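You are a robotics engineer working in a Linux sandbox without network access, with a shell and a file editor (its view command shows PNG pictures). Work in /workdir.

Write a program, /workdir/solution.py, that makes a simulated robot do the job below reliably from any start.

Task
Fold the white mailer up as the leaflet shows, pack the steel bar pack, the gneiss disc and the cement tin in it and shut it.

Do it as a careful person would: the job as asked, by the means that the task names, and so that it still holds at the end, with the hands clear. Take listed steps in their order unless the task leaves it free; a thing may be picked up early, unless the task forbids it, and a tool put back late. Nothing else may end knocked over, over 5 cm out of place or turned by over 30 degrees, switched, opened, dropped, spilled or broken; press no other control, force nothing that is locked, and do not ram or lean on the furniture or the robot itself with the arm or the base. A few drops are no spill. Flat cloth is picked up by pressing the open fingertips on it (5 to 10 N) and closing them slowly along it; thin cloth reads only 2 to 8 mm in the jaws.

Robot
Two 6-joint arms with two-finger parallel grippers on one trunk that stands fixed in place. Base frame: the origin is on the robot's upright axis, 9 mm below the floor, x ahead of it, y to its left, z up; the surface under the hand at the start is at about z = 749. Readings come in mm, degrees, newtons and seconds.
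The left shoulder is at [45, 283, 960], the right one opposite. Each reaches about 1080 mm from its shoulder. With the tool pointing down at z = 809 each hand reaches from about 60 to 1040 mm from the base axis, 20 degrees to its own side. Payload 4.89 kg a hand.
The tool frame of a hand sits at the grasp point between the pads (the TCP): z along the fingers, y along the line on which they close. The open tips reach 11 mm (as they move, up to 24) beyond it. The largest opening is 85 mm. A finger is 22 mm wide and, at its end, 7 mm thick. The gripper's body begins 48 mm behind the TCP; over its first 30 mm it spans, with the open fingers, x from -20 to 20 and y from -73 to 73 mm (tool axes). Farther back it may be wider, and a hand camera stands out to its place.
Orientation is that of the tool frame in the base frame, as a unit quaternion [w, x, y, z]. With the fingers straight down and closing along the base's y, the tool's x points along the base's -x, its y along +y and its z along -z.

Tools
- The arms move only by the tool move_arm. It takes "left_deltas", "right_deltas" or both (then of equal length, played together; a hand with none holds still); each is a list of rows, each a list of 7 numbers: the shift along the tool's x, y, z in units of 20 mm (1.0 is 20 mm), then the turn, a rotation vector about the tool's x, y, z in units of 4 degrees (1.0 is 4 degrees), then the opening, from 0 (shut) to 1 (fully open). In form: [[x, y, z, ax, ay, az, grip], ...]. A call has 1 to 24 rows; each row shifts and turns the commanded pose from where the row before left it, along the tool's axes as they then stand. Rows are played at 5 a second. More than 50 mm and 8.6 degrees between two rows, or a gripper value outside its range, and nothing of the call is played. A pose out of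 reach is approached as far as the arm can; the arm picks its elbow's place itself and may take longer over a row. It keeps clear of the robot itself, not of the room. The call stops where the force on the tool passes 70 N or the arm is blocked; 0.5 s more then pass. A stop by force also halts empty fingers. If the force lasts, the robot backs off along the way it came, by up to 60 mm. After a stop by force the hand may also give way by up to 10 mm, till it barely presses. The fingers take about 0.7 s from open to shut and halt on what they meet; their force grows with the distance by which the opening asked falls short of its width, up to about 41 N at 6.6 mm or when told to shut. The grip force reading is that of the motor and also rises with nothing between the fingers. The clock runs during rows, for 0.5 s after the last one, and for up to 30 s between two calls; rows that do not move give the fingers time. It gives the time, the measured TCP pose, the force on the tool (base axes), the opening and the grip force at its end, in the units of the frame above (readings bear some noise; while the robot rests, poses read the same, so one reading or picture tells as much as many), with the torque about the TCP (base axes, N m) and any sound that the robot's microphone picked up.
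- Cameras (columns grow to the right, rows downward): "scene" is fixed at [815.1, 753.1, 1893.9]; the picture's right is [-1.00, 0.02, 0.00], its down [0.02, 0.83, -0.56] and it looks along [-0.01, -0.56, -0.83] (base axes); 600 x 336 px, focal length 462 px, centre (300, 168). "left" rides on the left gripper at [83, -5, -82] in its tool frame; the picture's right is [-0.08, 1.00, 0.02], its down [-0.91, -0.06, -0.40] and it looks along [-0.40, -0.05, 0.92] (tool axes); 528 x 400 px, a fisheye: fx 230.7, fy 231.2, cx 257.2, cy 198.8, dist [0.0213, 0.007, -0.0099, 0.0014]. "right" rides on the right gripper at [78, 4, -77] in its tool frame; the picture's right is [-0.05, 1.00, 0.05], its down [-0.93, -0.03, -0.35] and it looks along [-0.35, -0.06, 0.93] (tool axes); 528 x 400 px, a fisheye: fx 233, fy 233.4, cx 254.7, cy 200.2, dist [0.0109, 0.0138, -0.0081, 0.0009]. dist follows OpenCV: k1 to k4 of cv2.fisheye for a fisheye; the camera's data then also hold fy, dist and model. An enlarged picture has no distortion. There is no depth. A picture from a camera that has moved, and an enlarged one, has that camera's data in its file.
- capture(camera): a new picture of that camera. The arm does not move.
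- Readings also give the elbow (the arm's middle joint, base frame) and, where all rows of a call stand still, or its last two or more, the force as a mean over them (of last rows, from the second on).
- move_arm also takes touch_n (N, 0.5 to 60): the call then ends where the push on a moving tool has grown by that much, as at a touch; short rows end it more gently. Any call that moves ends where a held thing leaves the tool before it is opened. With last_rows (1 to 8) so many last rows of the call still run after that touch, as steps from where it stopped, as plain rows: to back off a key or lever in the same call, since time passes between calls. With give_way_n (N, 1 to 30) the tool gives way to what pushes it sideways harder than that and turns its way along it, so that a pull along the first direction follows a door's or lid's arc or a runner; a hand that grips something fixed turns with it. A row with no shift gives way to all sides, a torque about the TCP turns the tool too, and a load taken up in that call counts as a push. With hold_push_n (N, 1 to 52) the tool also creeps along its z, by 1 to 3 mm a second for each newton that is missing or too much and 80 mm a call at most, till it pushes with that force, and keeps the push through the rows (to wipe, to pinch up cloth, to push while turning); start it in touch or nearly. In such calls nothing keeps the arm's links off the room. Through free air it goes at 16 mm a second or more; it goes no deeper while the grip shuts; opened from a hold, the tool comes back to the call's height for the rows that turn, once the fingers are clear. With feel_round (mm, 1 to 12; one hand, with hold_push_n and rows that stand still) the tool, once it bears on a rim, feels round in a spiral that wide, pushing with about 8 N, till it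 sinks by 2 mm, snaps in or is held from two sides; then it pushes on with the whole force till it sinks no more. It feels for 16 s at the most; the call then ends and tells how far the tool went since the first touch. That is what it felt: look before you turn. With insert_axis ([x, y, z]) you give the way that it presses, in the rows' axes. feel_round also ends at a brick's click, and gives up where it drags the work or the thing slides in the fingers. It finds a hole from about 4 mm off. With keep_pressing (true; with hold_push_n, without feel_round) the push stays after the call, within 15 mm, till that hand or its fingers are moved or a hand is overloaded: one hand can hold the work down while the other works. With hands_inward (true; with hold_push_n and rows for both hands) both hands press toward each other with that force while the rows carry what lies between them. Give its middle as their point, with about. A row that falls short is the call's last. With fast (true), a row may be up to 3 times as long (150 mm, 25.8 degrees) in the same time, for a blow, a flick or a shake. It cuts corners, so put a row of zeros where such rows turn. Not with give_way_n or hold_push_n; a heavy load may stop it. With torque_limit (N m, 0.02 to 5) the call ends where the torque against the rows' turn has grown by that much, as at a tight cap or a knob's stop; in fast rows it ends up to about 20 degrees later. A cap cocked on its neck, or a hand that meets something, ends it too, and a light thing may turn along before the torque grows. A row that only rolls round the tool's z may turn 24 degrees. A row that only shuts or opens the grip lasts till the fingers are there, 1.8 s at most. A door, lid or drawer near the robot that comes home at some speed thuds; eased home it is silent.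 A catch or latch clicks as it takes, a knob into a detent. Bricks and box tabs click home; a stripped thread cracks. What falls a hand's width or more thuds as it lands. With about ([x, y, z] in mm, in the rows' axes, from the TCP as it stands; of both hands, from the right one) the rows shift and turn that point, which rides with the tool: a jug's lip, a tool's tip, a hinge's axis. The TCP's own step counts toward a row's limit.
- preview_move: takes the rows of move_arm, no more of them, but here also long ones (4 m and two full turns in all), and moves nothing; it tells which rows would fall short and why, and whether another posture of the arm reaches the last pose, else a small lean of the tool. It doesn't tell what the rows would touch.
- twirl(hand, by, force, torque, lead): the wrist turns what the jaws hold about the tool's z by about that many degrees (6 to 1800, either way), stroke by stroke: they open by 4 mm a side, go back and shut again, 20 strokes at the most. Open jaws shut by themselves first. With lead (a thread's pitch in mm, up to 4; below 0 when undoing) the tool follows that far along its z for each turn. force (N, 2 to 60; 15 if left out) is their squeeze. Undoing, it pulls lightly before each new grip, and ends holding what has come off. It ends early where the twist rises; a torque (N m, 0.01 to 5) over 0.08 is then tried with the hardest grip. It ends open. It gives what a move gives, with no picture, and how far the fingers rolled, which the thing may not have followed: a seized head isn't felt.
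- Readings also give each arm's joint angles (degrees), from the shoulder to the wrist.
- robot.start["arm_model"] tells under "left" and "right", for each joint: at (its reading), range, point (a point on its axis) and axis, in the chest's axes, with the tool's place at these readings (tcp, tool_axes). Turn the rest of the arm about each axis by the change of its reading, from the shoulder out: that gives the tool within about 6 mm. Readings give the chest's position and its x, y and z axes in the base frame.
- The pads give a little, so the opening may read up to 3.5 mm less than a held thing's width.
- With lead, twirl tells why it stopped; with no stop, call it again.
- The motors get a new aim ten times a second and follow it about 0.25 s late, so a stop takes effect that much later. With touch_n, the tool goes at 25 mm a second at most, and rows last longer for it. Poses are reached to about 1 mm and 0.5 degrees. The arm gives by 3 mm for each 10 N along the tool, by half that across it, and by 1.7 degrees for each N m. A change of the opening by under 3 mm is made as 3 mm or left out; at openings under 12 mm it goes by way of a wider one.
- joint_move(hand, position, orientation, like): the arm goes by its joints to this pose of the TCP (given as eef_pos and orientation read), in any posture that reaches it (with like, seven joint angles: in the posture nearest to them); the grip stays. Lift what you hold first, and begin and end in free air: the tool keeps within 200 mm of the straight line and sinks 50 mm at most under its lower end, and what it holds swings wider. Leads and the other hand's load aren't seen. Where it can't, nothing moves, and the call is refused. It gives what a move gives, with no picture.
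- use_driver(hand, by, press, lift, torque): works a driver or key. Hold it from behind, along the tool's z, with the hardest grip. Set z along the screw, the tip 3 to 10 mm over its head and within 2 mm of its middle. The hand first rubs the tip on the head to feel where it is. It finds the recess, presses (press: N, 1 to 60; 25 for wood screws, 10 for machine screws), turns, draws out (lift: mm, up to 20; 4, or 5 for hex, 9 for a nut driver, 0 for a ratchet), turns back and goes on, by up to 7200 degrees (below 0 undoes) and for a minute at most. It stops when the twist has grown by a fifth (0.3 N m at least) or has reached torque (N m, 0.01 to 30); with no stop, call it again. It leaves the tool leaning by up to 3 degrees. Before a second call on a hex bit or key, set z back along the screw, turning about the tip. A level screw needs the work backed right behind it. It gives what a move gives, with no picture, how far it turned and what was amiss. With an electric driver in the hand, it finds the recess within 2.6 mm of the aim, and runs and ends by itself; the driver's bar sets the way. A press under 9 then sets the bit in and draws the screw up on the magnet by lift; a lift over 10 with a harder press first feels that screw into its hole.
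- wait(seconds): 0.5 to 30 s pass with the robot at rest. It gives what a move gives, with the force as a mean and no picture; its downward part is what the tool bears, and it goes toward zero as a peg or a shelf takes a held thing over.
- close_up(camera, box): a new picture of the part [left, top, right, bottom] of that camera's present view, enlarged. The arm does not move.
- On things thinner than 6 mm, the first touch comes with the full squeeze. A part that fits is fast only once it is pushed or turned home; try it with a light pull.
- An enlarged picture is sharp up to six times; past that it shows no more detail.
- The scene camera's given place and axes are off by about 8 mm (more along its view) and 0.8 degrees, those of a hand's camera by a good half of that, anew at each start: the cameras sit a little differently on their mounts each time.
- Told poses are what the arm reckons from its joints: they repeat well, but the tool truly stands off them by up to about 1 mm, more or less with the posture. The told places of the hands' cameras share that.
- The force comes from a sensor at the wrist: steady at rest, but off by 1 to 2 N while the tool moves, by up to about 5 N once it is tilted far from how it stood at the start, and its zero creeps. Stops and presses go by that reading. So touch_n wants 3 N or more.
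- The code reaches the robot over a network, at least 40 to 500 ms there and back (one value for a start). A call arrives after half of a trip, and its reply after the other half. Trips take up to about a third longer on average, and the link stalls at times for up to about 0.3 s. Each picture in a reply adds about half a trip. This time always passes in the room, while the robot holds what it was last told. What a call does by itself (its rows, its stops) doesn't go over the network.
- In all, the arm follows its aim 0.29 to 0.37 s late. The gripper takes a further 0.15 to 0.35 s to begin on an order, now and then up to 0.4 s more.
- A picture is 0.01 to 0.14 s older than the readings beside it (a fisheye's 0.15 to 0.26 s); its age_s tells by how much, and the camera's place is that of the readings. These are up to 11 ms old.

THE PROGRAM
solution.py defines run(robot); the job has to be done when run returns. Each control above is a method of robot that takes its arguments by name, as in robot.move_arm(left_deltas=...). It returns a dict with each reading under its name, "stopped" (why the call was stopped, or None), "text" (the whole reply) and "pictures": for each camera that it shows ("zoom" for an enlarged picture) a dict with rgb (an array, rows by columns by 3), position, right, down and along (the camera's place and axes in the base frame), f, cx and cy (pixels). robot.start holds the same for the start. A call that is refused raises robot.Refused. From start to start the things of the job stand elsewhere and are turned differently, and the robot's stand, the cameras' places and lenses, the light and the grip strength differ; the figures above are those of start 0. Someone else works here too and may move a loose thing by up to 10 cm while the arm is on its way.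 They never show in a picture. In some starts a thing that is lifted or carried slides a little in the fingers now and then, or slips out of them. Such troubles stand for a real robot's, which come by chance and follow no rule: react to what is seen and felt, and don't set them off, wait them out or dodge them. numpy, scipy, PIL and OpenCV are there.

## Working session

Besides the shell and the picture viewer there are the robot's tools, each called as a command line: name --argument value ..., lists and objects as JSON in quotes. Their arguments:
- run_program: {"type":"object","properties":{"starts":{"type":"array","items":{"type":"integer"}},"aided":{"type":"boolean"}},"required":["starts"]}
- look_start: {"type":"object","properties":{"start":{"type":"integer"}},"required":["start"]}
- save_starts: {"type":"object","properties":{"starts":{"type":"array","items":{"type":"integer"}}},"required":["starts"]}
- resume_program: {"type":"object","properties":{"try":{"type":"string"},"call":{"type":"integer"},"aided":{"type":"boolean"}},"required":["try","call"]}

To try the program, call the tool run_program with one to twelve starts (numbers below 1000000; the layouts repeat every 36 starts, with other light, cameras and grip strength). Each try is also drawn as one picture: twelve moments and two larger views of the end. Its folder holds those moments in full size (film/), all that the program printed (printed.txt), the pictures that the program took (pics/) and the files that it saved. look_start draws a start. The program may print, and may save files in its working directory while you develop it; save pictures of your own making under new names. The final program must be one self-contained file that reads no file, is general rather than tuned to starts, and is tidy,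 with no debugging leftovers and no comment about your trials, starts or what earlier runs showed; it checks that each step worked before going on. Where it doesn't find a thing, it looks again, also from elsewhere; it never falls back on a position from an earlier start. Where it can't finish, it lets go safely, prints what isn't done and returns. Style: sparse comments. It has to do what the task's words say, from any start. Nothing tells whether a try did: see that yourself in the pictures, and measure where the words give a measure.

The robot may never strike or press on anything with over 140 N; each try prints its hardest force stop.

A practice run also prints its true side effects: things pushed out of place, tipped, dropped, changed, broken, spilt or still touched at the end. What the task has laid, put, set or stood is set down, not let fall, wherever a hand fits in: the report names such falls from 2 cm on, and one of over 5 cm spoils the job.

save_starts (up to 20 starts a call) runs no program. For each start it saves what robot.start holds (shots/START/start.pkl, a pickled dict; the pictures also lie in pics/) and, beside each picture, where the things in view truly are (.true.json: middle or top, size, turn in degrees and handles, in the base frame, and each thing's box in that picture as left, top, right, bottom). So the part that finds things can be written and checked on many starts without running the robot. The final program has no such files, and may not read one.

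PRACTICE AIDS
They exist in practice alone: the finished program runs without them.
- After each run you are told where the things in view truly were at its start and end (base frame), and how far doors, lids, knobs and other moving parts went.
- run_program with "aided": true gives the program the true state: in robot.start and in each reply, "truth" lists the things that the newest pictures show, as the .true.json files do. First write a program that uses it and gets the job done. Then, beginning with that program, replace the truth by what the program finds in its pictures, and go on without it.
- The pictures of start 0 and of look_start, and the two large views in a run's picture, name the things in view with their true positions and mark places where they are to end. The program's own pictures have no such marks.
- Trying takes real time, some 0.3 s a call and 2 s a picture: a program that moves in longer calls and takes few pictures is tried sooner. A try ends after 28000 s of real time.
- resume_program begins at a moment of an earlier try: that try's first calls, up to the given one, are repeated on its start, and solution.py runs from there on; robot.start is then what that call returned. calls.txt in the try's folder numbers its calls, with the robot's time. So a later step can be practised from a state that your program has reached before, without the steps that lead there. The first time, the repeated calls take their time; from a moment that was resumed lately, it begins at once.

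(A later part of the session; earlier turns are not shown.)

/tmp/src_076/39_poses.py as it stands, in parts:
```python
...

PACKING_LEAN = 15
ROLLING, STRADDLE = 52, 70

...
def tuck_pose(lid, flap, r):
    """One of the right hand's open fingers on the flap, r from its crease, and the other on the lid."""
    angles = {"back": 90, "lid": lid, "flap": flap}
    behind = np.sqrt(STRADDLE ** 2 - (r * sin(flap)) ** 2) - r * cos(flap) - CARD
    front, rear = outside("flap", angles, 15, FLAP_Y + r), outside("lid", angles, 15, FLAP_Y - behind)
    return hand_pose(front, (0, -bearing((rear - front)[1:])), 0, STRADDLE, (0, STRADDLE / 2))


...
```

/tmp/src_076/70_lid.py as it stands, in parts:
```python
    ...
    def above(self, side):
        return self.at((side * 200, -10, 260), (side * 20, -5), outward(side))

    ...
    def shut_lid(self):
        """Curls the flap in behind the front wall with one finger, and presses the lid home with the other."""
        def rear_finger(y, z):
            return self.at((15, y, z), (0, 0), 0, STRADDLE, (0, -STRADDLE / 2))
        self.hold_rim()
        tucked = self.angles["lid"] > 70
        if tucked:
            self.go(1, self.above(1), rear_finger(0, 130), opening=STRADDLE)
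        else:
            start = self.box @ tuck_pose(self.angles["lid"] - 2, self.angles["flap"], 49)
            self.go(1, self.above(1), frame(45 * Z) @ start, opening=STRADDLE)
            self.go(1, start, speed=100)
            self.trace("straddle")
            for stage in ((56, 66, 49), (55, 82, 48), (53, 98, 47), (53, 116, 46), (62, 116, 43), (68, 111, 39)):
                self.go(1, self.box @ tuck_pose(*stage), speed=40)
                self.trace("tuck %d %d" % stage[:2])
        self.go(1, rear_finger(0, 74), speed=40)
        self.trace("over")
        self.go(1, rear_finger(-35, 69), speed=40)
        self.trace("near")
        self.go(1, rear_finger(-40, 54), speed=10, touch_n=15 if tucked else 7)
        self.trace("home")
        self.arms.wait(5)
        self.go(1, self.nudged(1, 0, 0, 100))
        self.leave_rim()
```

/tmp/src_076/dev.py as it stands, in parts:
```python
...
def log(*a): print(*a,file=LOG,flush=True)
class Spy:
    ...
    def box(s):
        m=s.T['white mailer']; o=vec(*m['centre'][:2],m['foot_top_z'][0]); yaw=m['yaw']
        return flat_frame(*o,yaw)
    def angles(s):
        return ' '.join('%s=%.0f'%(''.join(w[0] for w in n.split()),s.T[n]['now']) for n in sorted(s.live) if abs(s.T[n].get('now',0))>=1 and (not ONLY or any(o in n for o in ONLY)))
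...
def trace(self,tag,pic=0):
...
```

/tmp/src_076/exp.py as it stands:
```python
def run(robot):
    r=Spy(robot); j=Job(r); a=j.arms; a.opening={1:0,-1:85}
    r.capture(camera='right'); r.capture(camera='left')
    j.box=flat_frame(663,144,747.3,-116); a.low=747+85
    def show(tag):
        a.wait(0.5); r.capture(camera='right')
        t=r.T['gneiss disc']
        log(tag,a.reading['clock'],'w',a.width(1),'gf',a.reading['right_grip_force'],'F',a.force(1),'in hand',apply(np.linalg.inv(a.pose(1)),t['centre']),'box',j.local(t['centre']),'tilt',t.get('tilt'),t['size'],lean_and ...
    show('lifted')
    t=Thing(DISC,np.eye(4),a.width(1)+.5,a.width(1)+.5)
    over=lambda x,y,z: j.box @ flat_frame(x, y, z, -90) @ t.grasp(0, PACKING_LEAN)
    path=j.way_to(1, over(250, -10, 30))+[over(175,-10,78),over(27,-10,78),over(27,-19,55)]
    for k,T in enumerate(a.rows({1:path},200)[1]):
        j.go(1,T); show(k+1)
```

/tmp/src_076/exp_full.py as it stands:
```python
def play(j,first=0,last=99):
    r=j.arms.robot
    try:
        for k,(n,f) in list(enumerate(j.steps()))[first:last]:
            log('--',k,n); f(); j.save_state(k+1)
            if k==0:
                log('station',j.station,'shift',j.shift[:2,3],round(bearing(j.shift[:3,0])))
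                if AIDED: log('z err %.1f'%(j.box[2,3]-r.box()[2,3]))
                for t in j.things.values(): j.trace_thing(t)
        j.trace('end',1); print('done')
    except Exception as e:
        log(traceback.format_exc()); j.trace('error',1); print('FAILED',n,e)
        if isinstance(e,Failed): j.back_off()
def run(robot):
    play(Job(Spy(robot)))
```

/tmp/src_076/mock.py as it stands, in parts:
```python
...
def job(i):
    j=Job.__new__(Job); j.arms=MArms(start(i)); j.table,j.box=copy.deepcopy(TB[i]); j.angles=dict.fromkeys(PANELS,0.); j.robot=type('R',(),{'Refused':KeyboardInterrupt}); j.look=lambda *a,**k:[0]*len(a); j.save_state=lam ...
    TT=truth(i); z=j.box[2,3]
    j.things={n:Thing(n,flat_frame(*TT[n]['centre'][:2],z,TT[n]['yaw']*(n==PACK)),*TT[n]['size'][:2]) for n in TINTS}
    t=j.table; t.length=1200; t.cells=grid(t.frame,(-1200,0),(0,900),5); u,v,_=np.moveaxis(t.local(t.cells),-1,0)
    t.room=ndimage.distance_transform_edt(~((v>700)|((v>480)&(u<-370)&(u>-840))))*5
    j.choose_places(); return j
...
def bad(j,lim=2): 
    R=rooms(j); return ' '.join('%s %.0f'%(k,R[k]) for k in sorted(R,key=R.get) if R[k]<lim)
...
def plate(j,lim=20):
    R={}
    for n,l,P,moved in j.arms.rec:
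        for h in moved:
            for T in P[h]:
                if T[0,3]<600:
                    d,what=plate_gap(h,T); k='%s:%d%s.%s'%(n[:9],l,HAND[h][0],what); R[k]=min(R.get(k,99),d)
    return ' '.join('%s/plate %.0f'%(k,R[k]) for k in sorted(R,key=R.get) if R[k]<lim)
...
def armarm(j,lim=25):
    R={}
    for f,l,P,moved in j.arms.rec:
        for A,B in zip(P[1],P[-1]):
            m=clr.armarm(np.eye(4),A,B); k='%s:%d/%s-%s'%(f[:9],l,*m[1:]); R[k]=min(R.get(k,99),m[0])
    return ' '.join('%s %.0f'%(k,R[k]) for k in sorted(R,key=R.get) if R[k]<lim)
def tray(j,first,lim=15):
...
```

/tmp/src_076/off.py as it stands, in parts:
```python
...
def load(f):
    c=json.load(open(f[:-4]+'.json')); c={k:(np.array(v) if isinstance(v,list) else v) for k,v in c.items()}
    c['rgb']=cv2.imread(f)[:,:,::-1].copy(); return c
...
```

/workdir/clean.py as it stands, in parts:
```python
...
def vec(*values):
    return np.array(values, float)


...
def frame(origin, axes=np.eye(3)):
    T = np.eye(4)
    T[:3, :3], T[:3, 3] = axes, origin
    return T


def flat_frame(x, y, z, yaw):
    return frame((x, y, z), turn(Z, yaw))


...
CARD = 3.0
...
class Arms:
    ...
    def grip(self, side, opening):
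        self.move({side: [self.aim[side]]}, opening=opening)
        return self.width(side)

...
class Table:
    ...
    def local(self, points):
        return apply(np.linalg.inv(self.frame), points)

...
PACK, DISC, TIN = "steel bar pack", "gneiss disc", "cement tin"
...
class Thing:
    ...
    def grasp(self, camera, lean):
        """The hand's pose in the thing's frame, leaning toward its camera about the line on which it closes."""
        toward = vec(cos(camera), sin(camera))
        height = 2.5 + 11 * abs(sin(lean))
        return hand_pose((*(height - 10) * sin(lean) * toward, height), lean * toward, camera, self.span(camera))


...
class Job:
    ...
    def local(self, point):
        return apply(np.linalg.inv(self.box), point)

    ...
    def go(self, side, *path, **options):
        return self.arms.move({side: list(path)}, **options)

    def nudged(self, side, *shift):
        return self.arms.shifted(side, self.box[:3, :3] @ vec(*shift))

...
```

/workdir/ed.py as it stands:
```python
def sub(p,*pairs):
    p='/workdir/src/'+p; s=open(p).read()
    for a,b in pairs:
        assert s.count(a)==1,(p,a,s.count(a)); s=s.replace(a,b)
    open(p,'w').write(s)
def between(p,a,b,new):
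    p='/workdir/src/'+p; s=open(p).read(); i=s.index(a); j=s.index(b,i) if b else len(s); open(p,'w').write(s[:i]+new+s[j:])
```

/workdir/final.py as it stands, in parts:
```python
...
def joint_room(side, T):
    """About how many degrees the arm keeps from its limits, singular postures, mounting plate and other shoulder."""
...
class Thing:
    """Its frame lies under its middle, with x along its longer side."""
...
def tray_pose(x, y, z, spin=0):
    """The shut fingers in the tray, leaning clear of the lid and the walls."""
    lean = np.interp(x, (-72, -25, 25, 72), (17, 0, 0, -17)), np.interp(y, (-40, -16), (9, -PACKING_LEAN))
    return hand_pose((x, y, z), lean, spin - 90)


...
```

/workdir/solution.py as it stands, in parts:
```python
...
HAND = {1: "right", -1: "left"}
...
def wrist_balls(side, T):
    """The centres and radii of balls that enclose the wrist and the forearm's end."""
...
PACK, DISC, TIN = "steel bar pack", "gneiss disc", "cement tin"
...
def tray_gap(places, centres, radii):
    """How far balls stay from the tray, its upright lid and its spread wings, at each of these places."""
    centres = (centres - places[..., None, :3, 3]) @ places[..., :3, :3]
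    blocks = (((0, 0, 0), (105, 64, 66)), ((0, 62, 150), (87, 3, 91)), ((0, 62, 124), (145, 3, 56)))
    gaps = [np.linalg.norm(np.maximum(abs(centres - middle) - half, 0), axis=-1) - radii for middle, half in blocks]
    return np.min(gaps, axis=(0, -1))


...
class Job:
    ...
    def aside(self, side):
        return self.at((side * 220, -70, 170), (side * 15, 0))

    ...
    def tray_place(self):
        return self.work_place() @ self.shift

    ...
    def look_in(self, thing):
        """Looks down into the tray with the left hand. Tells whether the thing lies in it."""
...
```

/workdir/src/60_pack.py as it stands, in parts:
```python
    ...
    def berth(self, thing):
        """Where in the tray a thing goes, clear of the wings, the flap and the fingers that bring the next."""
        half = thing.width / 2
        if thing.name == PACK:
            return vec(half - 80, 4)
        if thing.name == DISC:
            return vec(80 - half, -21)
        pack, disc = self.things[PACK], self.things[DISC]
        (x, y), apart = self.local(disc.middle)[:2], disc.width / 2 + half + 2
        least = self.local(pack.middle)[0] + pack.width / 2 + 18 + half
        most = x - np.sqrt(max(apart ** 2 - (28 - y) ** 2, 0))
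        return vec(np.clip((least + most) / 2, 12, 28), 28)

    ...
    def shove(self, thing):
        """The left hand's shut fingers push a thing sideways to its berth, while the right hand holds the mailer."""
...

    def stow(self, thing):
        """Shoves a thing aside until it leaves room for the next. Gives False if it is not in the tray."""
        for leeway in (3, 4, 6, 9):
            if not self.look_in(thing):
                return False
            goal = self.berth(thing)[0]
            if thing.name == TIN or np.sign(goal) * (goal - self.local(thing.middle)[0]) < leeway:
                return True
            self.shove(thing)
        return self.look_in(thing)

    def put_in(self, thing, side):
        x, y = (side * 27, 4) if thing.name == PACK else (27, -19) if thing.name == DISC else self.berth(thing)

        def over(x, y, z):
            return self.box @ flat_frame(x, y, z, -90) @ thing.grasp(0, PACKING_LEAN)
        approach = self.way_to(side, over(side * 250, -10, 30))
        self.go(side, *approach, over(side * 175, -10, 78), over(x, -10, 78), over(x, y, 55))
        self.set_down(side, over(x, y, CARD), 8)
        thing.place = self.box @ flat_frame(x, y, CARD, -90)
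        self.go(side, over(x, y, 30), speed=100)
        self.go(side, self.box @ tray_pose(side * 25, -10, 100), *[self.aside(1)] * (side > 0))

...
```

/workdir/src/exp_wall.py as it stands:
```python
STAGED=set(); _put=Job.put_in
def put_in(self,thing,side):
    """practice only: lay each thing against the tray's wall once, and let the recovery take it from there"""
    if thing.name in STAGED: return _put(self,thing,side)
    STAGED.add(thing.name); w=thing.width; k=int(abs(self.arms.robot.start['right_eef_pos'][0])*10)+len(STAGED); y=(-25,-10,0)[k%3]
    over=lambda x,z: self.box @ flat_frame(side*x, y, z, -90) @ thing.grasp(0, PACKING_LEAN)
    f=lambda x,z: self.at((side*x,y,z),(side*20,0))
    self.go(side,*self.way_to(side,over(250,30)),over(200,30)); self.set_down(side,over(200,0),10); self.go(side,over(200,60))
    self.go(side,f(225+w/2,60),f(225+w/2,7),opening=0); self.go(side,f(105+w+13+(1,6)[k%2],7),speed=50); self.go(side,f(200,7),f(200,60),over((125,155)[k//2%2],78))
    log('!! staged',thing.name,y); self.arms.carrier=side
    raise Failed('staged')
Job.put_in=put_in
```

```bash
cd /workdir && cat src/20_arms.py && sed -n 1,120p src/10_geom.py
```

```text
# ---------------------------------------------------------------- the arms

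FULL_OPENING = 85.0
PAD = 7.0
SINKING_SPEED = 55
PLATE_X = 175.0
SHOULDER = vec(60, 420, 960)


def tip_length(opening):
    """How far the fingertips reach beyond the TCP."""
    return np.sqrt(57.5 ** 2 - (opening / 2 - 5.5) ** 2) - 33.2


def hand_axes(lean=(0, 0), camera=-90):
    """Tool axes with the wrist leaning by so many degrees toward +x and +y, the camera at that bearing."""
    down = np.array([[1, 0, 0], [0, -1, 0], [0, 0, -1.0]])
    return turn(vec(-lean[1], lean[0], 0), 1) @ turn(Z, camera) @ down


def hand_pose(tip, lean=(0, 0), camera=-90, opening=0.0, corner=(0, 0)):
    """The TCP's pose that puts the fingertips' middle, or a point that far from it in tool x and y, at tip."""
    R = hand_axes(lean, camera)
    return frame(vec(*tip) - R @ vec(*corner, tip_length(opening)), R)


def mirrored(side, pose):
    """A pose of the right hand in the box frame, or its mirror image for the left hand."""
    return np.diag([side, 1, 1, 1]) @ pose @ np.diag([1, side, 1, 1])


def lean_and_roll(T):
    """A hand's lean, and how far its camera is turned from facing the robot."""
    up = -T[:3, 2]
    lean = np.degrees(np.arccos(np.clip(up[2], -1, 1))) * up[:2] / (np.hypot(*up[:2]) + 1e-9)
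    return vec(*lean, wrap(bearing(turn(vec(-lean[1], lean[0], 0), -1) @ T[:3, 0]) - 180))


def wrist_posture(side, T):
    """Mirrored to a left arm and seen from its shoulder: the wrist's centre, its link's way and the arm's heading."""
    z = T[..., :3, 2] * (1, -side, 1)
    wrist = T[..., :3, 3] * (1, -side, 1) - 242.1 * z - SHOULDER
    span = np.maximum(np.hypot(wrist[..., 0], wrist[..., 1]), 134.0)
    heading = bearing(wrist) + np.degrees(np.arcsin(133.9 / span))
    out = np.stack([cos(heading), sin(heading), 0 * heading], -1)
    return wrist, unit(np.cross(z, np.cross(Z, out))), out


def wrist_balls(side, T):
    """The centres and radii of balls that enclose the wrist and the forearm's end."""
    wrist, link, out = wrist_posture(side, T)
    across = np.cross(Z, out)
    end = wrist - 100 * link + 127 * across
    centres = ([wrist - way * link for way in (0, 60, 120)] + [end + way * across for way in (-65, 0, 40)]
               + [end + way * (0.3 * Z - out) for way in (70, 140, 210)])
    return (np.stack(centres, -2) + SHOULDER) * (1, -side, 1), vec(45, 45, 45, 50, 60, 45, 48, 48, 48)


def joint_room(side, T):
    """About how many degrees the arm keeps from its limits, singular postures, mounting plate and other shoulder."""
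    wrist, link, out = wrist_posture(side, T)
    z, x = T[..., :3, 2] * (1, -side, 1), T[..., :3, 0] * (1, -side, 1)
    across, end = np.cross(Z, out), wrist - 100 * link
    r, h = (end * out).sum(-1), end[..., 2]
    elbow = np.degrees(np.arccos(np.clip((r * r + h * h - 425 ** 2 - 392.3 ** 2) / (2 * 425 * 392.3), -1, 1)))
    shoulder = np.degrees(np.arctan2(r, h) - np.arctan2(392.3 * sin(elbow), 425 + 392.3 * cos(elbow)))
    pitch = shoulder + elbow + np.degrees(np.arctan2(link[..., 2], (link * out).sum(-1)))
    swing = np.degrees(np.arccos(np.abs((z * across).sum(-1))))
    roll = np.degrees(np.arccos(np.clip(-(x * link).sum(-1), -1, 1)))
    plate = np.linalg.norm(np.maximum((end - 20 * link)[..., ::2] - (115, -163), 0), axis=-1) - 45
    other = np.linalg.norm(wrist[..., :2] + (0, 840), axis=-1) - 283 - 0.45 * np.minimum(wrist[..., 2], 100)
    rooms = [elbow - 15, 160 - elbow, 112 - shoulder, 273 - pitch, swing - 10, 175 - roll, plate / 2, other / 3]
    return np.minimum.reduce(rooms)


def leanings(side, tip, camera=180):
    """Poses with the shut fingers at a point, leaning more and more toward the shoulder."""
    toward = unit(vec(60, -420 * side) - tip[:2])
    return (hand_pose(tip, lean * toward, camera) for lean in range(0, 37, 3))


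def first_in_reach(side, poses):
    return next((pose for pose in poses if joint_room(side, pose) > 8), None)


def within_reach(side, pose):
    """The pose, with the wrist leaning further toward the shoulder if the arm needs that."""
    axis = unit(np.cross(Z, SHOULDER * (1, -side, 1) - pose[:3, 3]))
    poses = np.array([frame(pose[:3, 3], turn(axis, lean) @ pose[:3, :3]) for lean in range(0, 26, 5)])
    return poses[np.minimum(joint_room(side, poses), 8).argmax()]


class Arms:
    """Turns paths of poses in the base frame into move_arm calls."""

    def __init__(self, robot):
        self.robot, self.reading = robot, robot.start
        self.aim = {s: self.pose(s) for s in HAND}
        self.opening = {s: min(self.width(s), FULL_OPENING) for s in HAND}
        self.heard, self.carrier, self.pressing = "", None, None
        self.low = 850.0

    def pose(self, side):
        w, x, y, z = self.reading[HAND[side] + "_orientation"]
        return frame(self.reading[HAND[side] + "_eef_pos"], Rotation.from_quat([x, y, z, w]).as_matrix())

    def width(self, side):
        return self.reading[HAND[side] + "_grip_width"]

    def force(self, side):
        return vec(*self.reading[HAND[side] + "_wrist_force"])

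    def tip(self, side):
        return apply(self.pose(side), (0, 0, tip_length(self.width(side))))

    def shifted(self, side, shift):
        return frame(shift) @ self.aim[side]

    def note(self, reading):
        self.reading = reading
        self.heard += " ".join(line for line in reading["text"].splitlines() if "sound" in line or "heard" in line)

    def wait(self, seconds):
        self.note(self.robot.wait(seconds=seconds))

    def rows(self, paths, speed):
        """Evenly timed poses along the paths, one list for each hand."""
        count = max(map(len, paths.values()))
        keys = {}
        for s, path in paths.items():
            poses = [self.aim[s], *path] + [path[-1]] * (count - len(path))
            keys[s] = np.array([[*T[:3, 3], *lean_and_roll(T)] for T in poses])
        costs = []
        for key in keys.values():
            step = np.diff(key, axis=0)
            costs += [np.linalg.norm(step[:, :3], axis=1) * 5 / speed,
                      (np.linalg.norm(step[:, 3:5], axis=1) + abs(step[:, 5])) / 8,
                      -step[:, 2] * (key[1:, 2] < self.low) * 5 / SINKING_SPEED]
        clock = np.r_[0, np.cumsum(np.max(costs, axis=0) + 1e-6)]
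        ticks = np.linspace(0, clock[-1], int(np.ceil(clock[-1])) + 1)[1:]
        spaced = {s: np.array([np.interp(ticks, clock, column) for column in k.T]).T for s, k in keys.items()}
        return {s: [frame(k[:3], hand_axes(k[3:5], k[5] + 180)) for k in rows] for s, rows in spaced.items()}

    def move(self, paths, speed=200, opening=None, rest=0, **options):
        """Follows a path with each hand given. Returns whether a touch ended the move."""
        poses = {s: path + path[-1:] * rest for s, path in self.rows(paths, speed).items()}
        if opening is not None:
            self.opening.update({s: opening for s in paths})
        done = 0
        while done < len(next(iter(poses.values()))):
            deltas = {s: [self.row_to(s, T) for T in path[done:done + 24]] for s, path in poses.items()}
            stopped = self.send(deltas, options)
            if not stopped:
                done += 24
            elif "as was asked" in stopped or ("touch_n" in options and "passed its limit" in stopped):
                return True
            elif "left the tool" not in stopped:
                raise Failed("a move was " + stopped)
            elif self.carrier:
                raise Failed("a thing slipped from the fingers")
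            else:
                done += int(re.search(r"\d+|$", stopped).group() or 1)
        return False

    def send(self, deltas, options):
        """Plays rows and tells why they ended early. Where the robot has reset its aims, so does this."""
        try:
            self.note(self.robot.move_arm(**{HAND[s] + "_deltas": rows for s, rows in deltas.items()}, **options))
            stopped, short = self.reading["stopped"], "out of reach" in self.reading["text"]
        except self.robot.Refused as refusal:
            stopped, short = f"refused: {refusal}", False
        missed = max(np.linalg.norm((self.aim[s] - self.pose(s))[:3, 3]) for s in deltas)
        if stopped or short or "hold_push_n" in options:
            self.aim.update({s: self.pose(s) for s in (HAND if stopped else deltas)})
        return stopped or ("out of reach" if short and missed > 9 else None)

    def come_to_rest(self):
        """In free air: lets the hands settle, and corrects any drift of the aims from the robot's own."""
        self.wait(0.5)
        for s in HAND:
            if np.linalg.norm((self.aim[s] - self.pose(s))[:3, 3]) > 1.8:
                self.aim[s] = frame(self.pose(s)[:3, 3], self.aim[s][:3, :3])

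    def row_to(self, side, T):
        step, self.aim[side] = np.linalg.inv(self.aim[side]) @ T, T
        spin = Rotation.from_matrix(step[:3, :3]).as_rotvec(degrees=True)
        return np.r_[step[:3, 3] / 20, spin / 4, self.opening[side] / FULL_OPENING].tolist()

    def grip(self, side, opening):
        self.move({side: [self.aim[side]]}, opening=opening)
        return self.width(side)

    def press(self, side, newtons):
        """Presses straight down, and goes on doing so until this hand is moved again."""
        down = (-self.aim[side][2, :3]).tolist()
        self.pressing = side
        for _ in range(3):
            self.move({side: [self.aim[side]]}, rest=4, hold_push_n=newtons, keep_pressing=True, insert_axis=down)
            if self.force(side)[2] > 0.7 * newtons:
                return
        raise Failed("a hand could not hold the mailer down")

    def let_up(self, side):
        """Ends a press, which has left the commanded pose deeper than the hand."""
        self.pressing = None
        self.move({side: [self.shifted(side, 28 * Z)]})
        self.aim[side] = self.pose(side)
"""Folds the white mailer as its leaflet shows, packs three things in it and shuts it.

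Lengths are in mm, angles in degrees. The box frame lies on the table under the middle of
the mailer's floor: x to its right, y toward the lid, z up. A side is +1 (right) or -1 (left).
"""
import contextlib
import itertools
import re
from functools import partial

import cv2
import numpy as np
from scipy import ndimage
from scipy.optimize import least_squares
from scipy.spatial.transform import Rotation

X, Y, Z = np.eye(3)
HAND = {1: "right", -1: "left"}


class Failed(Exception):
    """A step did not work."""


def vec(*values):
    return np.array(values, float)


def unit(v):
    v = np.asarray(v, float)
    return v / np.linalg.norm(v, axis=-1, keepdims=True)


def sin(degrees):
    return np.sin(np.radians(degrees))


def cos(degrees):
    return np.cos(np.radians(degrees))


def bearing(v):
    return np.degrees(np.arctan2(v[..., 1], v[..., 0]))


def wrap(degrees):
    return (degrees + 180) % 360 - 180


def turn(axis, degrees):
    return Rotation.from_rotvec(np.asarray(axis) * np.radians(degrees)).as_matrix()


def frame(origin, axes=np.eye(3)):
    T = np.eye(4)
    T[:3, :3], T[:3, 3] = axes, origin
    return T


def flat_frame(x, y, z, yaw):
    return frame((x, y, z), turn(Z, yaw))


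def apply(T, points):
    return np.asarray(points, float) @ T[:3, :3].T + T[:3, 3]


# ---------------------------------------------------------------- the mailer's die cut

CARD = 3.0
HALF_DEPTH = 61.5
EAR_X, SIDE_X, TOP_X, INNER_X, END_X = 100.0, 103.3, 166.2, 173.1, 233.0
LID_Y, FLAP_Y, END_Y, WING_X = 124.5, 244.0, 301.0, 91.7
HEIGHT = 64.5
BLANK_MIDDLE = vec(0, 60, 0)


def die_cut():
    """Each panel's parent, a point of its crease, the crease's axis and its flat outline."""
    def both(half):
        return half + [(-x, y) for x, y in half[::-1]]

    d = HALF_DEPTH
    panels = {
        "floor": (None, (0, 0), X, both([(SIDE_X, -d), (SIDE_X, d)])),
        "front": ("floor", (0, -d), -X, both([(0.1, -113.7), (5.3, -115.1), (9.1, -119), (10.5, -124.2),
                                              (EAR_X, -124.2), (EAR_X, -d)])),
        "back": ("floor", (0, d), X, both([(EAR_X, d), (EAR_X, LID_Y)])),
        "lid": ("back", (0, LID_Y), X, both([(WING_X, LID_Y), (WING_X, FLAP_Y)])),
        "flap": ("lid", (0, FLAP_Y), X, both([(86.5, FLAP_Y), (86.5, 279), (83.6, 290), (75.5, 298), (64.5, END_Y)])),
    }
    ear = [(EAR_X, 64.6), (152.3, 64.6), (156.3, 68.5), (156.3, 106), (131.6, 120), (EAR_X, 122.2)]
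    wing = [(WING_X, 128), (100, 129), (120, 143), (133, 159), (144.8, 179), (144.8, 220), (WING_X, 238.5)]
    for s in HAND:
        for name, parent, x, outline in (
                ("front ear", "front", EAR_X, [(x, -y) for x, y in ear[::-1]]),
                ("back ear", "back", EAR_X, ear),
                ("wing", "lid", WING_X, wing),
                ("outer", "floor", SIDE_X, [(SIDE_X, -63), (TOP_X, -63), (TOP_X, 63), (SIDE_X, 63)]),
                ("top", ("outer", s), TOP_X, [(TOP_X, -59), (INNER_X, -58.7), (INNER_X, 58.7), (TOP_X, 59)]),
                ("inner", ("top", s), INNER_X, [(INNER_X, -58.7), (END_X, -55.5), (END_X, 55.5), (INNER_X, 58.7)])):
            panels[name, s] = (parent, (s * x, 0), -s * Y, [(s * u, v) for u, v in outline[::s]])
    return panels


PANELS = die_cut()


def panel_frames(angles):
    """What takes each flat panel to its place in the box frame, at these crease angles."""
    frames = {None: np.eye(4)}
    for name, (parent, crease, axis, _) in PANELS.items():
        R, pivot = turn(axis, angles.get(name, 0.0)), vec(*crease, CARD / 2)
        frames[name] = frames[parent] @ frame(pivot - R @ pivot, R)
    return frames


def outside(name, angles, u, v):
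    """Where the point (u, v) of a flat panel's underside is at these crease angles."""
    return apply(panel_frames(angles)[name], (u, v, 0))
```

```bash
cd /workdir && cat src/mock_plan.py src/mock_fold.py && sed -n 1,111p src/mock.py | cut -c1-220
```

```text
import sys,time; sys.path[:0]=['/workdir/src']
from mock import *
for i in (map(int,sys.argv[1:]) if sys.argv[1:] else range(36)):
    j=job(i); out=[]; t0=time.time(); k=999
    try:
        sim_place(j,out); out.append('|'); j.angles.update(clr.TRAY); j.box=j.tray_place(); j.arms.aim={h:j.aside(h) for h in HAND}; k=len(j.arms.rec)
        for n in (PACK,DISC,TIN): j.pack(n)
    except Failed as e: out.append('FAILED '+str(e))
    print(i,' '.join(out),'%.0fs'%(time.time()-t0),'##',bad(j,0),plate(j),stand(j,25),armarm(j),tray(j,k,2.5))
import sys; sys.path[:0]=['/workdir/src']
from mock import *
for i in (map(int,sys.argv[1:]) if sys.argv[1:] else range(36)):
    j=job(i); W=j.work_place()
    j.box=W; j.arms.aim={h:j.aside(h) for h in HAND}; j.arms.rec=[]
    do_steps(j,2,10); do_steps(j,13,99)
    print('%2d'%i,'yaw %.0f u %.0f'%(xyyaw(W)[3],j.station),xyyaw(j.shift)[[0,1,3]],'%.0f %.0f'%(blank_room(W),tray_room(j.box)),j.hand_for(back_room,1),j.hand_for(front_room,-1),bad(j,4)[:330],plate(j),stand(j),armarm(j))
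"""kinematic mock: reach check of the fixed moves for a given work place"""
import sys; sys.path[:0]=['/workdir/src','/workdir']
from off import *; from final import *; import final, copy
final.log=lambda *a: None
np.set_printoptions(precision=0,suppress=True,linewidth=220)
TB=pickle.load(open('/workdir/pics/tables.pkl','rb'))
class MArms(Arms):
    def __init__(s,st):
        s.reading=st; s.aim={h:Arms.pose(s,h) for h in HAND}; s.opening={1:85,-1:85}; s.heard=''; s.carrier=s.pressing=None; s.low=850; s.rec=[]; s.tag=''
    def pose(s,h): return s.aim[h]
    def width(s,h): return s.opening[h]
    def wait(s,t): pass
    def force(s,h): return vec(0,0,40 if s.pressing else 7)
    def move(s,paths,speed=200,opening=None,rest=0,**o):
        P=s.rows(paths,speed)
        f=sys._getframe(1)
        while f.f_code.co_name in('go','grip','press','let_up'): f=f.f_back
        n=len(next(iter(P.values())))
        s.rec.append((f.f_code.co_name,f.f_lineno,{h:np.array(P.get(h,[s.aim[h]]*n)) for h in HAND},list(P)))
        for h,p in P.items():
            s.aim[h]=p[-1]
            if opening is not None: s.opening[h]=opening
        return False
def pinch(j,side,pose): j.go(side,pose,opening=0)
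Job.pinch=pinch
final.Edges=lambda v:v; final.fit_mailer=lambda e,T,a,r:(1,T,dict(a)); final.search_mailer=lambda v,T,a:T; final.find_in_tray=lambda t,*a:t.place; final.HEIGHT=54
_shove=Job.shove
def shove(j,t): _shove(j,t); t.place=j.box@flat_frame(*j.berth(t),CARD,-90)
Job.shove=shove
def recover(j,name): raise sys.exc_info()[1]
Job.recover=recover
def do_steps(j,a,b):
    for n,f in list(j.steps())[a:b]: f()
def job(i):
    j=Job.__new__(Job); j.arms=MArms(start(i)); j.table,j.box=copy.deepcopy(TB[i]); j.angles=dict.fromkeys(PANELS,0.); j.robot=type('R',(),{'Refused':KeyboardInterrupt}); j.look=lambda *a,**k:[0]*len(a); j.save_state=lam
    TT=truth(i); z=j.box[2,3]
    j.things={n:Thing(n,flat_frame(*TT[n]['centre'][:2],z,TT[n]['yaw']*(n==PACK)),*TT[n]['size'][:2]) for n in TINTS}
    t=j.table; t.length=1200; t.cells=grid(t.frame,(-1200,0),(0,900),5); u,v,_=np.moveaxis(t.local(t.cells),-1,0)
    t.room=ndimage.distance_transform_edt(~((v>700)|((v>480)&(u<-370)&(u>-840))))*5
    j.choose_places(); return j
def rooms(j):
    R={}
    for n,l,P,moved in j.arms.rec:
        for h in moved:
            m=joint_room(h,P[h]).min(); k=(n,l,HAND[h][0]); R[k]=min(R.get(k,99),m)
    return R
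import inspect
exec(inspect.getsource(joint_room).replace('def joint_room','def room_parts').replace('np.minimum.reduce([elbow - 15,','np.array([np.where(elbow>15,elbow-15,810.3-np.hypot(r,h)),'))
PN=['far','near','shoulder','pitch','swing','roll','plate','other']
def rooms(j):
    R={}
    for n,l,P,moved in j.arms.rec:
        for h in moved:
            m=room_parts(h,P[h]).min(1)
            for q,x in zip(PN,m):
                k='%s:%d%s/%s'%(n[:9],l,HAND[h][0],q); R[k]=min(R.get(k,99),x)
    return R
def bad(j,lim=2): 
    R=rooms(j); return ' '.join('%s %.0f'%(k,R[k]) for k in sorted(R,key=R.get) if R[k]<lim)
def sim_place(j,out):
    final.find_thing=lambda name,*a: copy.deepcopy(j.things[name]); final.calibrate=lambda v,T,h:T
    j.table.refine_edge=lambda *a:1; pass
    def pick(name,side,camera,lean):
        t=j.things[name]; out.append('%s%s/%d%s'%(HAND[side][0].upper(),name.split()[-1],lean,j.table.local(t.middle)[:2].round().astype(int)))
        j.arms.grip=lambda s,o: j.arms.opening.update({s:t.span(camera)}) or t.span(camera)
        r=Job.pick(j,name,side,camera,lean); del j.arms.grip; return r
    def slide(nooks,route):
        out.append('<%s %d>'%(','.join(n[0][:2]+str(n[1]) for n in nooks.values()),len(route))); return Job.slide(j,nooks,route)
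    j.pick=pick; j.slide=slide
    j.look_round(); j.place_blank()
import clr
GP={w:np.concatenate([p[::7] for p in clr.parts(w).values()]) for w in(0,)}
def plate_gap(h,T):
    def d(p):
        q=np.c_[p[:,0]-175,p[:,2]-797]; return (np.linalg.norm(np.maximum(q,0),axis=1)+np.minimum(q.max(1),0)).min()
    return min([(d(apply(T,GP[0])),'hand')]+[(d(np.linspace(a,b,20))-r,n) for n,(a,b,r) in clr.arm_points(h,T).items() if n[0] in 'wf'])
def plate(j,lim=20):
    R={}
    for n,l,P,moved in j.arms.rec:
        for h in moved:
            for T in P[h]:
                if T[0,3]<600:
                    d,what=plate_gap(h,T); k='%s:%d%s.%s'%(n[:9],l,HAND[h][0],what); R[k]=min(R.get(k,99),d)
    return ' '.join('%s/plate %.0f'%(k,R[k]) for k in sorted(R,key=R.get) if R[k]<lim)
def stand(j,lim=45):
    R={}; n=unit([0,-250,190]); up=unit([0,190,250])
    def d(p):
        q=j.table.local(p)-(0,490,0); a=q@up; 
        return np.sqrt(np.maximum(abs(q[:,0]+605)-235,0)**2+np.maximum(abs(a-160)-160,0)**2+np.maximum(q@n,0)**2).min()
    for f,l,P,moved in j.arms.rec:
        for h in moved:
            for T in P[h]:
                m=min([d(apply(T,GP[0][::5]))]+[d(np.linspace(a,b,8))-r for a,b,r in clr.arm_points(h,T).values()])
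                k='%s:%d%s'%(f[:9],l,HAND[h][0]); R[k]=min(R.get(k,99),m)
    return ' '.join('%s/stand %.0f'%(k,R[k]) for k in sorted(R,key=R.get) if R[k]<lim)
def armarm(j,lim=25):
    R={}
    for f,l,P,moved in j.arms.rec:
        for A,B in zip(P[1],P[-1]):
            m=clr.armarm(np.eye(4),A,B); k='%s:%d/%s-%s'%(f[:9],l,*m[1:]); R[k]=min(R.get(k,99),m[0])
    return ' '.join('%s %.0f'%(k,R[k]) for k in sorted(R,key=R.get) if R[k]<lim)
def tray(j,first,lim=15):
    R={}; F=panel_frames(clr.TRAY); inv=np.linalg.inv(j.box)
    def d(p):
        q=apply(inv,p); return min(np.linalg.norm(np.maximum(abs(q-c)-h,0),axis=1).min() for c,h in(((0,62,150),(87,3,91)),((0,66,125),(145,8,45)),((100,0,33),(5,63,33)),((-100,0,33),(5,63,33)),((0,-62,32),(100,2,32))))
    for f,l,P,moved in j.arms.rec[first:]:
        for h in moved:
            for T in P[h]:
                m=min([d(apply(T,GP[0][::2]))]+[d(np.linspace(a,b,12))-r for a,b,r in clr.arm_points(h,T).values()])
                k='%s:%d%s'%(f[:9],l,HAND[h][0]); R[k]=min(R.get(k,99),m)
    return ' '.join('%s/tray %.0f'%(k,R[k]) for k in sorted(R,key=R.get) if R[k]<lim)
```

```bash
cd /workdir && cp -r src /workdir/src_ctx15 && python3 - <<'EOF'
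from ed import *
sub('60_pack.py',
("return vec(80 - half, -21)","return vec(80 - half, DISC_Y)"),
("(27, -19) if thing.name == DISC","(27, DISC_Y) if thing.name == DISC"),
('''    def stow(self, thing):''','''    def lay_back(self, disc):
        """The left hand moves the disc away from the front wall, where it would block the flap."""
        def over(y, z):
            return self.box @ flat_frame(x, y, z, -90) @ disc.grasp(0, 0)
        x, now, _ = self.local(disc.middle)
        self.go(-1, over(now, 85), over(now, 30), opening=disc.width + 14)
        if not self.go(-1, over(now, CARD), touch_n=8):
            width = self.arms.grip(-1, 0)
            self.go(-1, over(now, CARD + 3), over(DISC_Y, CARD + 3), over(DISC_Y, CARD), speed=30)
            self.arms.grip(-1, width + 8)
        self.trace("laid back")
        self.go(-1, self.nudged(-1, 0, 0, 80))

    def stow(self, thing):'''),
('''            goal = self.berth(thing)[0]
            if thing.name == TIN or np.sign(goal) * (goal - self.local(thing.middle)[0]) < leeway:
                return True
            self.shove(thing)
''','''            goal, (x, y, _) = self.berth(thing)[0], self.local(thing.middle)
            if thing.name == DISC and x < 38 and y < DISC_Y - 6:
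                self.lay_back(thing)
            elif thing.name == TIN or np.sign(goal) * (goal - x) < leeway:
                return True
            else:
                self.shove(thing)
'''))
sub('39_poses.py',("PACKING_LEAN = 15\n","PACKING_LEAN, DISC_Y = 15, -19\n"))
between('70_lid.py','        tucked = self.angles["lid"] > 70','        self.trace("home")','''        tucked = self.angles["lid"] > 70
        if tucked:
            self.go(1, self.above(1), rear_finger(-40, 130), rear_finger(-40, 105), opening=STRADDLE)
        else:
            start = self.box @ tuck_pose(self.angles["lid"] - 2, self.angles["flap"], 49)
            self.go(1, self.above(1), frame(45 * Z) @ start, opening=STRADDLE)
            self.go(1, start, speed=100)
            self.trace("straddle")
            for stage in ((56, 66, 49), (55, 82, 48), (53, 98, 47), (53, 116, 46), (62, 116, 43), (68, 111, 39)):
                self.go(1, self.box @ tuck_pose(*stage), speed=40)
                self.trace("tuck %d %d" % stage[:2])
            self.go(1, rear_finger(0, 74), speed=40)
            self.trace("over")
            self.go(1, rear_finger(-35, 69), speed=40)
            self.trace("near")
        self.go(1, rear_finger(-40, 54), speed=10, touch_n=15 if tucked else 7)
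''')
EOF
sed -n '/shutting the lid/,$p' runs/077_start313/log.txt | cut -c1-200 | head -50; sed -n '/shutting the lid/,$p' runs/077_start312/log.txt | cut -c1-200 | head -50
```

```text
-- 17 shutting the lid
540 975.1 rim held   l[-108    0   64] e0 w86 F[ 6 -4 25] r[221 -69 171] e1 w0 F[ 0 -1 -1] box [-2 -1  0  0] bw=91 fw=90 llw=95 low=90 lwt=91 l=50 rlw=94 row=90 rwt=83 tf=49
542 981.8 straddle   l[-109    0   64] e1 w86 F[ 5 -2 25] r[ 15 -41 132] e2 w70 F[0 0 0] box [-2 -1  0  0] bw=91 fw=90 llw=95 low=90 lwt=91 l=50 rlw=94 row=90 rwt=83 tf=49
543 983.1 tuck 56 66 l[-109    0   64] e1 w86 F[ 5 -2 25] r[ 15 -44 112] e1 w70 F[ 1 -2  0] box [-2 -1  0  0] bw=91 fw=90 llw=95 low=90 lwt=91 l=58 rlw=94 row=90 rwt=83 tf=60
544 984.2 tuck 55 82 l[-109    0   63] e1 w86 F[ 6 -2 25] r[ 15 -36 105] e1 w71 F[ 2 -3  2] box [-2 -1  0  0] bw=90 fw=90 llw=95 low=90 lwt=91 l=58 rlw=94 row=90 rwt=83 tf=76
545 985.4 tuck 53 98 l[-109    0   64] e1 w86 F[ 5 -2 26] r[ 15 -23 101] e1 w71 F[-1 -4  1] box [-2 -1  0  0] bw=88 fw=90 llw=95 low=90 lwt=91 l=56 rlw=94 row=90 rwt=83 tf=92
546 986.7 tuck 53 116 l[-109    0   63] e1 w86 F[ 5 -2 26] r[ 15 -10  94] e1 w71 F[-1 -4  1] box [-2 -1  0  0] bw=88 fw=90 llw=95 low=90 lwt=91 l=56 rlw=94 row=90 rwt=83 tf=111
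547 987.8 tuck 62 116 l[-109    0   63] e1 w86 F[ 5 -2 25] r[ 15 -13  84] e1 w71 F[ 0 -3  1] box [-2 -1  0  0] bw=88 fw=90 llw=95 low=90 lwt=91 l=63 rlw=94 row=90 rwt=83 tf=111
548 988.8 tuck 68 111 l[-109    0   63] e1 w86 F[ 5 -2 25] r[ 15 -16  78] e1 w71 F[ 2 -1  1] box [-2 -1  0  0] bw=89 fw=90 llw=95 low=90 lwt=91 l=66 rlw=94 row=90 rwt=83 tf=110
549 990.5 over       l[-109    0   63] e1 w86 F[ 4 -2 25] r[ 15 -34  75] e1 w70 F[-1  1  2] box [-2 -1  0  0] bw=91 fw=90 llw=95 low=90 lwt=91 l=80 rlw=94 row=90 rwt=83 tf=98
550 992.2 near       l[-111   -1   61] e4 w87 F[ 0 -5 24] r[ 16 -66  73] e6 w71 F[4 5 8] box [  2 -19 -11   0] bw=91 fw=90 llw=95 low=90 lwt=91 l=82 rlw=94 row=90 rwt=83 tf=97
      >> 551 touch
551 993.6 home       l[-111   -1   61] e0 w87 F[ 0 -5 24] r[ 16 -67  74] e0 w70 F[1 3 3] box [  2 -19 -12   0] bw=91 fw=90 llw=95 low=90 lwt=91 l=82 rlw=94 row=90 rwt=83 tf=97
      ~~ drift right [-1.8  2.2  0.3] 1.15
   fits 0.14 0.88 {'lid': 84, 'flap': 97}
   fits 0.04 0.91 {'lid': 85, 'flap': 45}
560 1009.2 inspected  l[-210  -93  170] e2 w0 F[2 0 0] r[220  -6 170] e0 w0 F[ 0 -1 -1] box [-1 -1  0  0] fw=90 llw=95 low=90 lwt=91 l=82 rlw=94 row=90 rwt=83 tf=97
!! not folded
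562 1019.4 rim held   l[-109    1   63] e0 w86 F[ 5 -3 23] r[220  -6 171] e1 w0 F[ 1  0 -1] box [-1 -1  0  0] fw=90 llw=95 low=90 lwt=91 l=82 rlw=94 row=90 rwt=83 tf=97
564 1026.7 over       l[-109    1   63] e0 w86 F[ 4 -1 25] r[ 18 -38  74] e4 w71 F[ 2 -1  3] box [-1 -1  0  0] fw=90 llw=95 low=90 lwt=91 l=82 rlw=94 row=90 rwt=83 tf=97
565 1028.4 near       l[-113    0   60] e4 w87 F[-3 -3 22] r[ 18 -70  73] e4 w73 F[ 7  5 11] box [-1 -1  0  0] fw=90 llw=95 low=90 lwt=91 l=82 rlw=94 row=90 rwt=83 tf=97
      >> 566 touch
566 1030.5 home       l[-112    0   60] e0 w86 F[-2 -5 26] r[ 17 -70  72] e0 w71 F[2 0 4] box [-1 -1  0  0] fw=90 llw=95 low=90 lwt=91 l=82 rlw=94 row=90 rwt=83 tf=97
   fits -0.15 0.86 {'lid': 85, 'flap': 85}
   fits -0.15 0.85 {'lid': 85, 'flap': 85}
575 1045.4 inspected  l[-203 -103  170] e0 w0 F[2 1 0] r[219  20 170] e1 w0 F[ 0  0 -1] box [-13  24  16   0] bw=91 fw=90 llw=95 low=90 lwt=91 l=82 rlw=94 row=90 rwt=83 tf=97
!! not folded
577 1055.4 rim held   l[-109    0   63] e0 w86 F[ 5 -1 24] r[219  20 170] e0 w0 F[1 0 0] box [-13  24  16   0] bw=91 fw=90 llw=95 low=90 lwt=91 l=82 rlw=94 row=90 rwt=83 tf=97
579 1061.9 over       l[-109    1   63] e0 w86 F[ 4 -1 24] r[ 16 -36  74] e1 w71 F[ 1 -1  0] box [-13  24  16   0] bw=91 fw=90 llw=95 low=90 lwt=91 l=82 rlw=94 row=90 rwt=83 tf=97
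580 1063.6 near       l[-111   -1   60] e4 w86 F[-1 -4 23] r[ 16 -68  73] e4 w72 F[7 6 9] box [-13  24  16   0] bw=91 fw=90 llw=95 low=90 lwt=91 l=82 rlw=94 row=90 rwt=83 tf=97
      >> 581 touch
581 1065.7 home       l[-111   -2   60] e0 w86 F[-2 -4 26] r[ 15 -70  73] e0 w70 F[0 0 4] box [-13  24  16   0] bw=91 fw=90 llw=95 low=90 lwt=91 l=82 rlw=94 row=90 rwt=83 tf=97
      ~~ drift right [-1.3  0.7  1.6] 0.55
   fits -0.11 0.86 {'lid': 85, 'flap': 91}
   fits -0.14 0.86 {'lid': 85, 'flap': 91}
590 1079.4 inspected  l[-208 -102  170] e1 w0 F[1 1 0] r[216  12 169] e0 w0 F[0 0 0] box [-31  43  31   0] fw=90 llw=95 low=90 lwt=91 l=82 rlw=94 row=90 rwt=83 tf=97
!! not folded
Traceback (most recent call last):
  File "solution.py", line 2093, in play
    log('--',k,n); f(); j.save_state(k+1)
                   ~^^
  File "solution.py", line 1950, in fold
    raise Failed(trouble)
<run_path>.Failed: the card did not stay folded

591 1079.4 error      l[-208 -102  170] e1 w0 F[1 1 0] r[216  12 169] e0 w0 F[0 0 0] box [-1 -1  0  0] bw=91 fw=90 llw=95 low=90 lwt=91 l=82 riw=97 rlw=94 row=90 rwt=83 tf=97
-- 17 shutting the lid
458 1005.2 rim held   l[-110    1   61] e0 w86 F[ 4 -1 22] r[221 -69 170] e1 w0 F[0 0 0] box [1 0 0 0] bw=91 fw=90 llw=94 low=90 lwt=83 l=50 rlw=95 row=90 rwt=90 tf=49
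460 1011.7 straddle   l[-110    1   61] e0 w86 F[ 3 -2 24] r[ 16 -43 131] e2 w70 F[ 0 -1  1] box [1 0 0 0] bw=91 fw=90 llw=94 low=90 lwt=83 l=50 rlw=95 row=90 rwt=90 tf=49
461 1013.5 tuck 56 66 l[-110    1   61] e0 w86 F[ 3 -2 24] r[ 17 -46 112] e2 w70 F[ 0 -1  2] box [1 0 0 0] bw=91 fw=90 llw=94 low=90 lwt=83 l=59 rlw=95 row=90 rwt=90 tf=55
462 1015.1 tuck 55 82 l[-110    1   61] e0 w86 F[ 3 -1 24] r[ 16 -36 105] e1 w71 F[-1 -3  2] box [1 0 0 0] bw=90 fw=90 llw=94 low=90 lwt=83 l=59 rlw=95 row=90 rwt=90 tf=72
463 1016.5 tuck 53 98 l[-110    1   61] e0 w86 F[ 3 -2 24] r[ 16 -24 100] e2 w71 F[-1 -4  2] box [1 0 0 0] bw=88 fw=90 llw=94 low=90 lwt=83 l=59 rlw=95 row=90 rwt=90 tf=89
464 1018.2 tuck 53 116 l[-110    1   61] e0 w86 F[ 3 -2 24] r[ 16 -11  93] e2 w71 F[ 0 -5  2] box [1 0 0 0] bw=88 fw=90 llw=94 low=90 lwt=83 l=58 rlw=95 row=90 rwt=90 tf=110
465 1019.6 tuck 62 116 l[-110    1   61] e0 w86 F[ 3 -1 24] r[ 16 -14  83] e2 w71 F[-1 -3  2] box [1 0 0 0] bw=88 fw=90 llw=94 low=90 lwt=83 l=65 rlw=95 row=90 rwt=90 tf=109
466 1020.9 tuck 68 111 l[-110    1   61] e0 w86 F[ 2 -1 24] r[ 16 -18  77] e2 w71 F[-1 -1  2] box [1 0 0 0] bw=89 fw=90 llw=94 low=90 lwt=83 l=68 rlw=95 row=90 rwt=90 tf=108
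467 1023.1 over       l[-110    1   61] e1 w86 F[ 2 -1 24] r[ 16 -35  74] e1 w69 F[1 2 2] box [1 0 0 0] bw=91 fw=90 llw=94 low=90 lwt=83 l=81 rlw=95 row=90 rwt=90 tf=98
468 1025.2 near       l[-110    1   61] e1 w86 F[ 3 -1 24] r[ 16 -70  69] e1 w69 F[0 1 1] box [1 0 0 0] bw=91 fw=89 llw=94 low=90 lwt=83 l=87 rlw=95 row=90 rwt=90 tf=92
      >> 469 touch
469 1027.5 home       l[-110    1   61] e0 w86 F[ 3 -1 24] r[ 17 -73  62] e0 w69 F[0 0 2] box [1 0 0 0] bw=91 fw=89 llw=94 low=90 lwt=83 l=91 rlw=95 row=90 rwt=90 tf=89
      ~~ drift right [-2.2  0.7  0.5] 0.92
   fits 0.64 0.64 {'lid': 90, 'flap': 86}
   fits 0.63 0.63 {'lid': 91, 'flap': 67}
478 1044.0 inspected  l[-220  -70  170] e1 w0 F[1 0 0] r[219 -68 170] e0 w0 F[0 0 0] box [1 0 0 0] bw=91 fw=89 liw=96 llw=94 low=90 lwt=83 l=91 riw=90 rlw=95 row=90 rwt=90
== state 18 call 478
479 1044.0 end        l[-220  -70  170] e1 w0 F[1 0 0] r[219 -68 170] e0 w0 F[0 0 0] box [1 0 0 0] bw=91 fw=89 liw=96 llw=94 low=90 lwt=83 l=91 riw=90 rlw=95 row=90 rwt=90 tf=89
```

```bash
cd /workdir && python3 - <<'EOF'
from ed import *
sub('70_lid.py',("self.go(1, rear_finger(-35, 69), speed=40)","self.go(1, rear_finger(-35, 69), touch_n=6)"))
EOF
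cat > src/exp_front.py <<'EOF'
_put0=Job.put_in
def put_front(self,thing,side):
    """practice only: set the disc too near the front wall"""
    global DISC_Y
    keep=DISC_Y
    if thing.name==DISC: DISC_Y=thing.width/2-57; log('!! disc forward',DISC_Y)
    try: _put0(self,thing,side)
    finally: DISC_Y=keep
Job.put_in=put_front
_po=Job.parking_options
def po(self,thing):
    if sys._getframe(1).f_code.co_name=='pack' and thing.name==PACK: log('!! forced take_to'); return iter(())
    return _po(self,thing)
Job.parking_options=po
EOF
cat src/exp_front.py src/exp_wall.py src/exp_full.py > src/exp.py; ./build.sh
cat > /tmp/m3.py <<'EOF'
import sys; sys.path[:0]=['/workdir/src']
from mock import *
for i in range(36):
    j=job(i); j.angles.update(clr.TRAY); j.box=j.tray_place(); j.arms.aim={h:j.aside(h) for h in HAND}
    t=j.things[DISC]; j.look_in(t); j.arms.rec=[]
    j.arms.grip=lambda s,o: 55
    for x,y in((27,-32),(37,-25)):
        t.place=j.box@flat_frame(x,y,3,-90); j.lay_back(t)
    print(i,bad(j,4),plate(j),armarm(j),tray(j,0,12), min(tray_gap(j.box,*wrist_balls(-1,P[-1])).min() for _,_,P,_ in j.arms.rec).round())
EOF
python3 /tmp/m3.py 2>&1 | cut -c1-220
```

```text
Traceback (most recent call last):
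  File "/tmp/m3.py", line 2, in <module>
    from mock import *
  File "/workdir/src/mock.py", line 6, in <module>
    TB=pickle.load(open('/workdir/pics/tables.pkl','rb'))
                   ~~~~^^^^^^^^^^^^^^^^^^^^^^^^^^^^^^^^^
FileNotFoundError: [Errno 2] No such file or directory: '/workdir/pics/tables.pkl'
```

```bash
cd /workdir && cat > /tmp/m3.py <<'EOF'
import sys,glob,pickle,re; sys.path[:0]=['/workdir/src','/workdir']
from final import *
seen={}
for p in sorted(glob.glob('runs/0[5-7]*/state_12.pkl')):
    seen[int(re.search(r'start(\d+)',p).group(1))%36]=pickle.load(open(p,'rb'))['box']
t=Thing(DISC,np.eye(4),56,56)
for i,B in sorted(seen.items()):
    P=np.array([B@flat_frame(x,y,z,-90)@t.grasp(0,0) for x in(22,37) for y in(-33,-19) for z in(3,30,85)])
    Q=np.array([B@tray_pose(x,y,z) for x in(-15,10) for y in(-19,4) for z in(9,30,85)])
    print(i,'room %.0f gap %.0f | shove room %.0f gap %.0f'%(joint_room(-1,P).min(),tray_gap(B,*wrist_balls(-1,P)).min(),joint_room(-1,Q).min(),tray_gap(B,*wrist_balls(-1,Q)).min()),end='; ')
EOF
python3 /tmp/m3.py
```

```text
0 room 68 gap 37 | shove room 63 gap 81; 1 room 65 gap 37 | shove room 57 gap 81; 2 room 34 gap 37 | shove room 25 gap 81; 3 room 67 gap 37 | shove room 60 gap 81; 4 room 59 gap 37 | shove room 51 gap 81; 5 room 59 gap 37 | shove room 51 gap 81; 6 room 66 gap 37 | shove room 58 gap 81; 7 room 34 gap 37 | shove room 25 gap 81; 8 room 68 gap 37 | shove room 60 gap 81; 9 room 53 gap 37 | shove room 46 gap 81; 10 room 49 gap 37 | shove room 42 gap 81; 11 room 59 gap 37 | shove room 51 gap 81; 12 room 66 gap 37 | shove room 65 gap 81; 16 room 59 gap 37 | shove room 52 gap 81; 17 room 65 gap 37 | shove room 58 gap 81; 18 room 48 gap 37 | shove room 41 gap 81; 19 room 63 gap 37 | shove room 56 gap 81; 20 room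 63 gap 37 | shove room 56 gap 81; 21 room 52 gap 37 | shove room 44 gap 81; 22 room 68 gap 37 | shove room 60 gap 81; 23 room 63 gap 37 | shove room 55 gap 81; 24 room 67 gap 37 | shove room 59 gap 81; 25 room 52 gap 37 | shove room 45 gap 81; 26 room 53 gap 37 | shove room 46 gap 81; 27 room 37 gap 37 | shove room 28 gap 81; 30 room 39 gap 37 | shove room 30 gap 81; 31 room 50 gap 37 | shove room 43 gap 81; 32 room 64 gap 37 | shove room 56 gap 81; 33 room 68 gap 37 | shove room 60 gap 81; 
```

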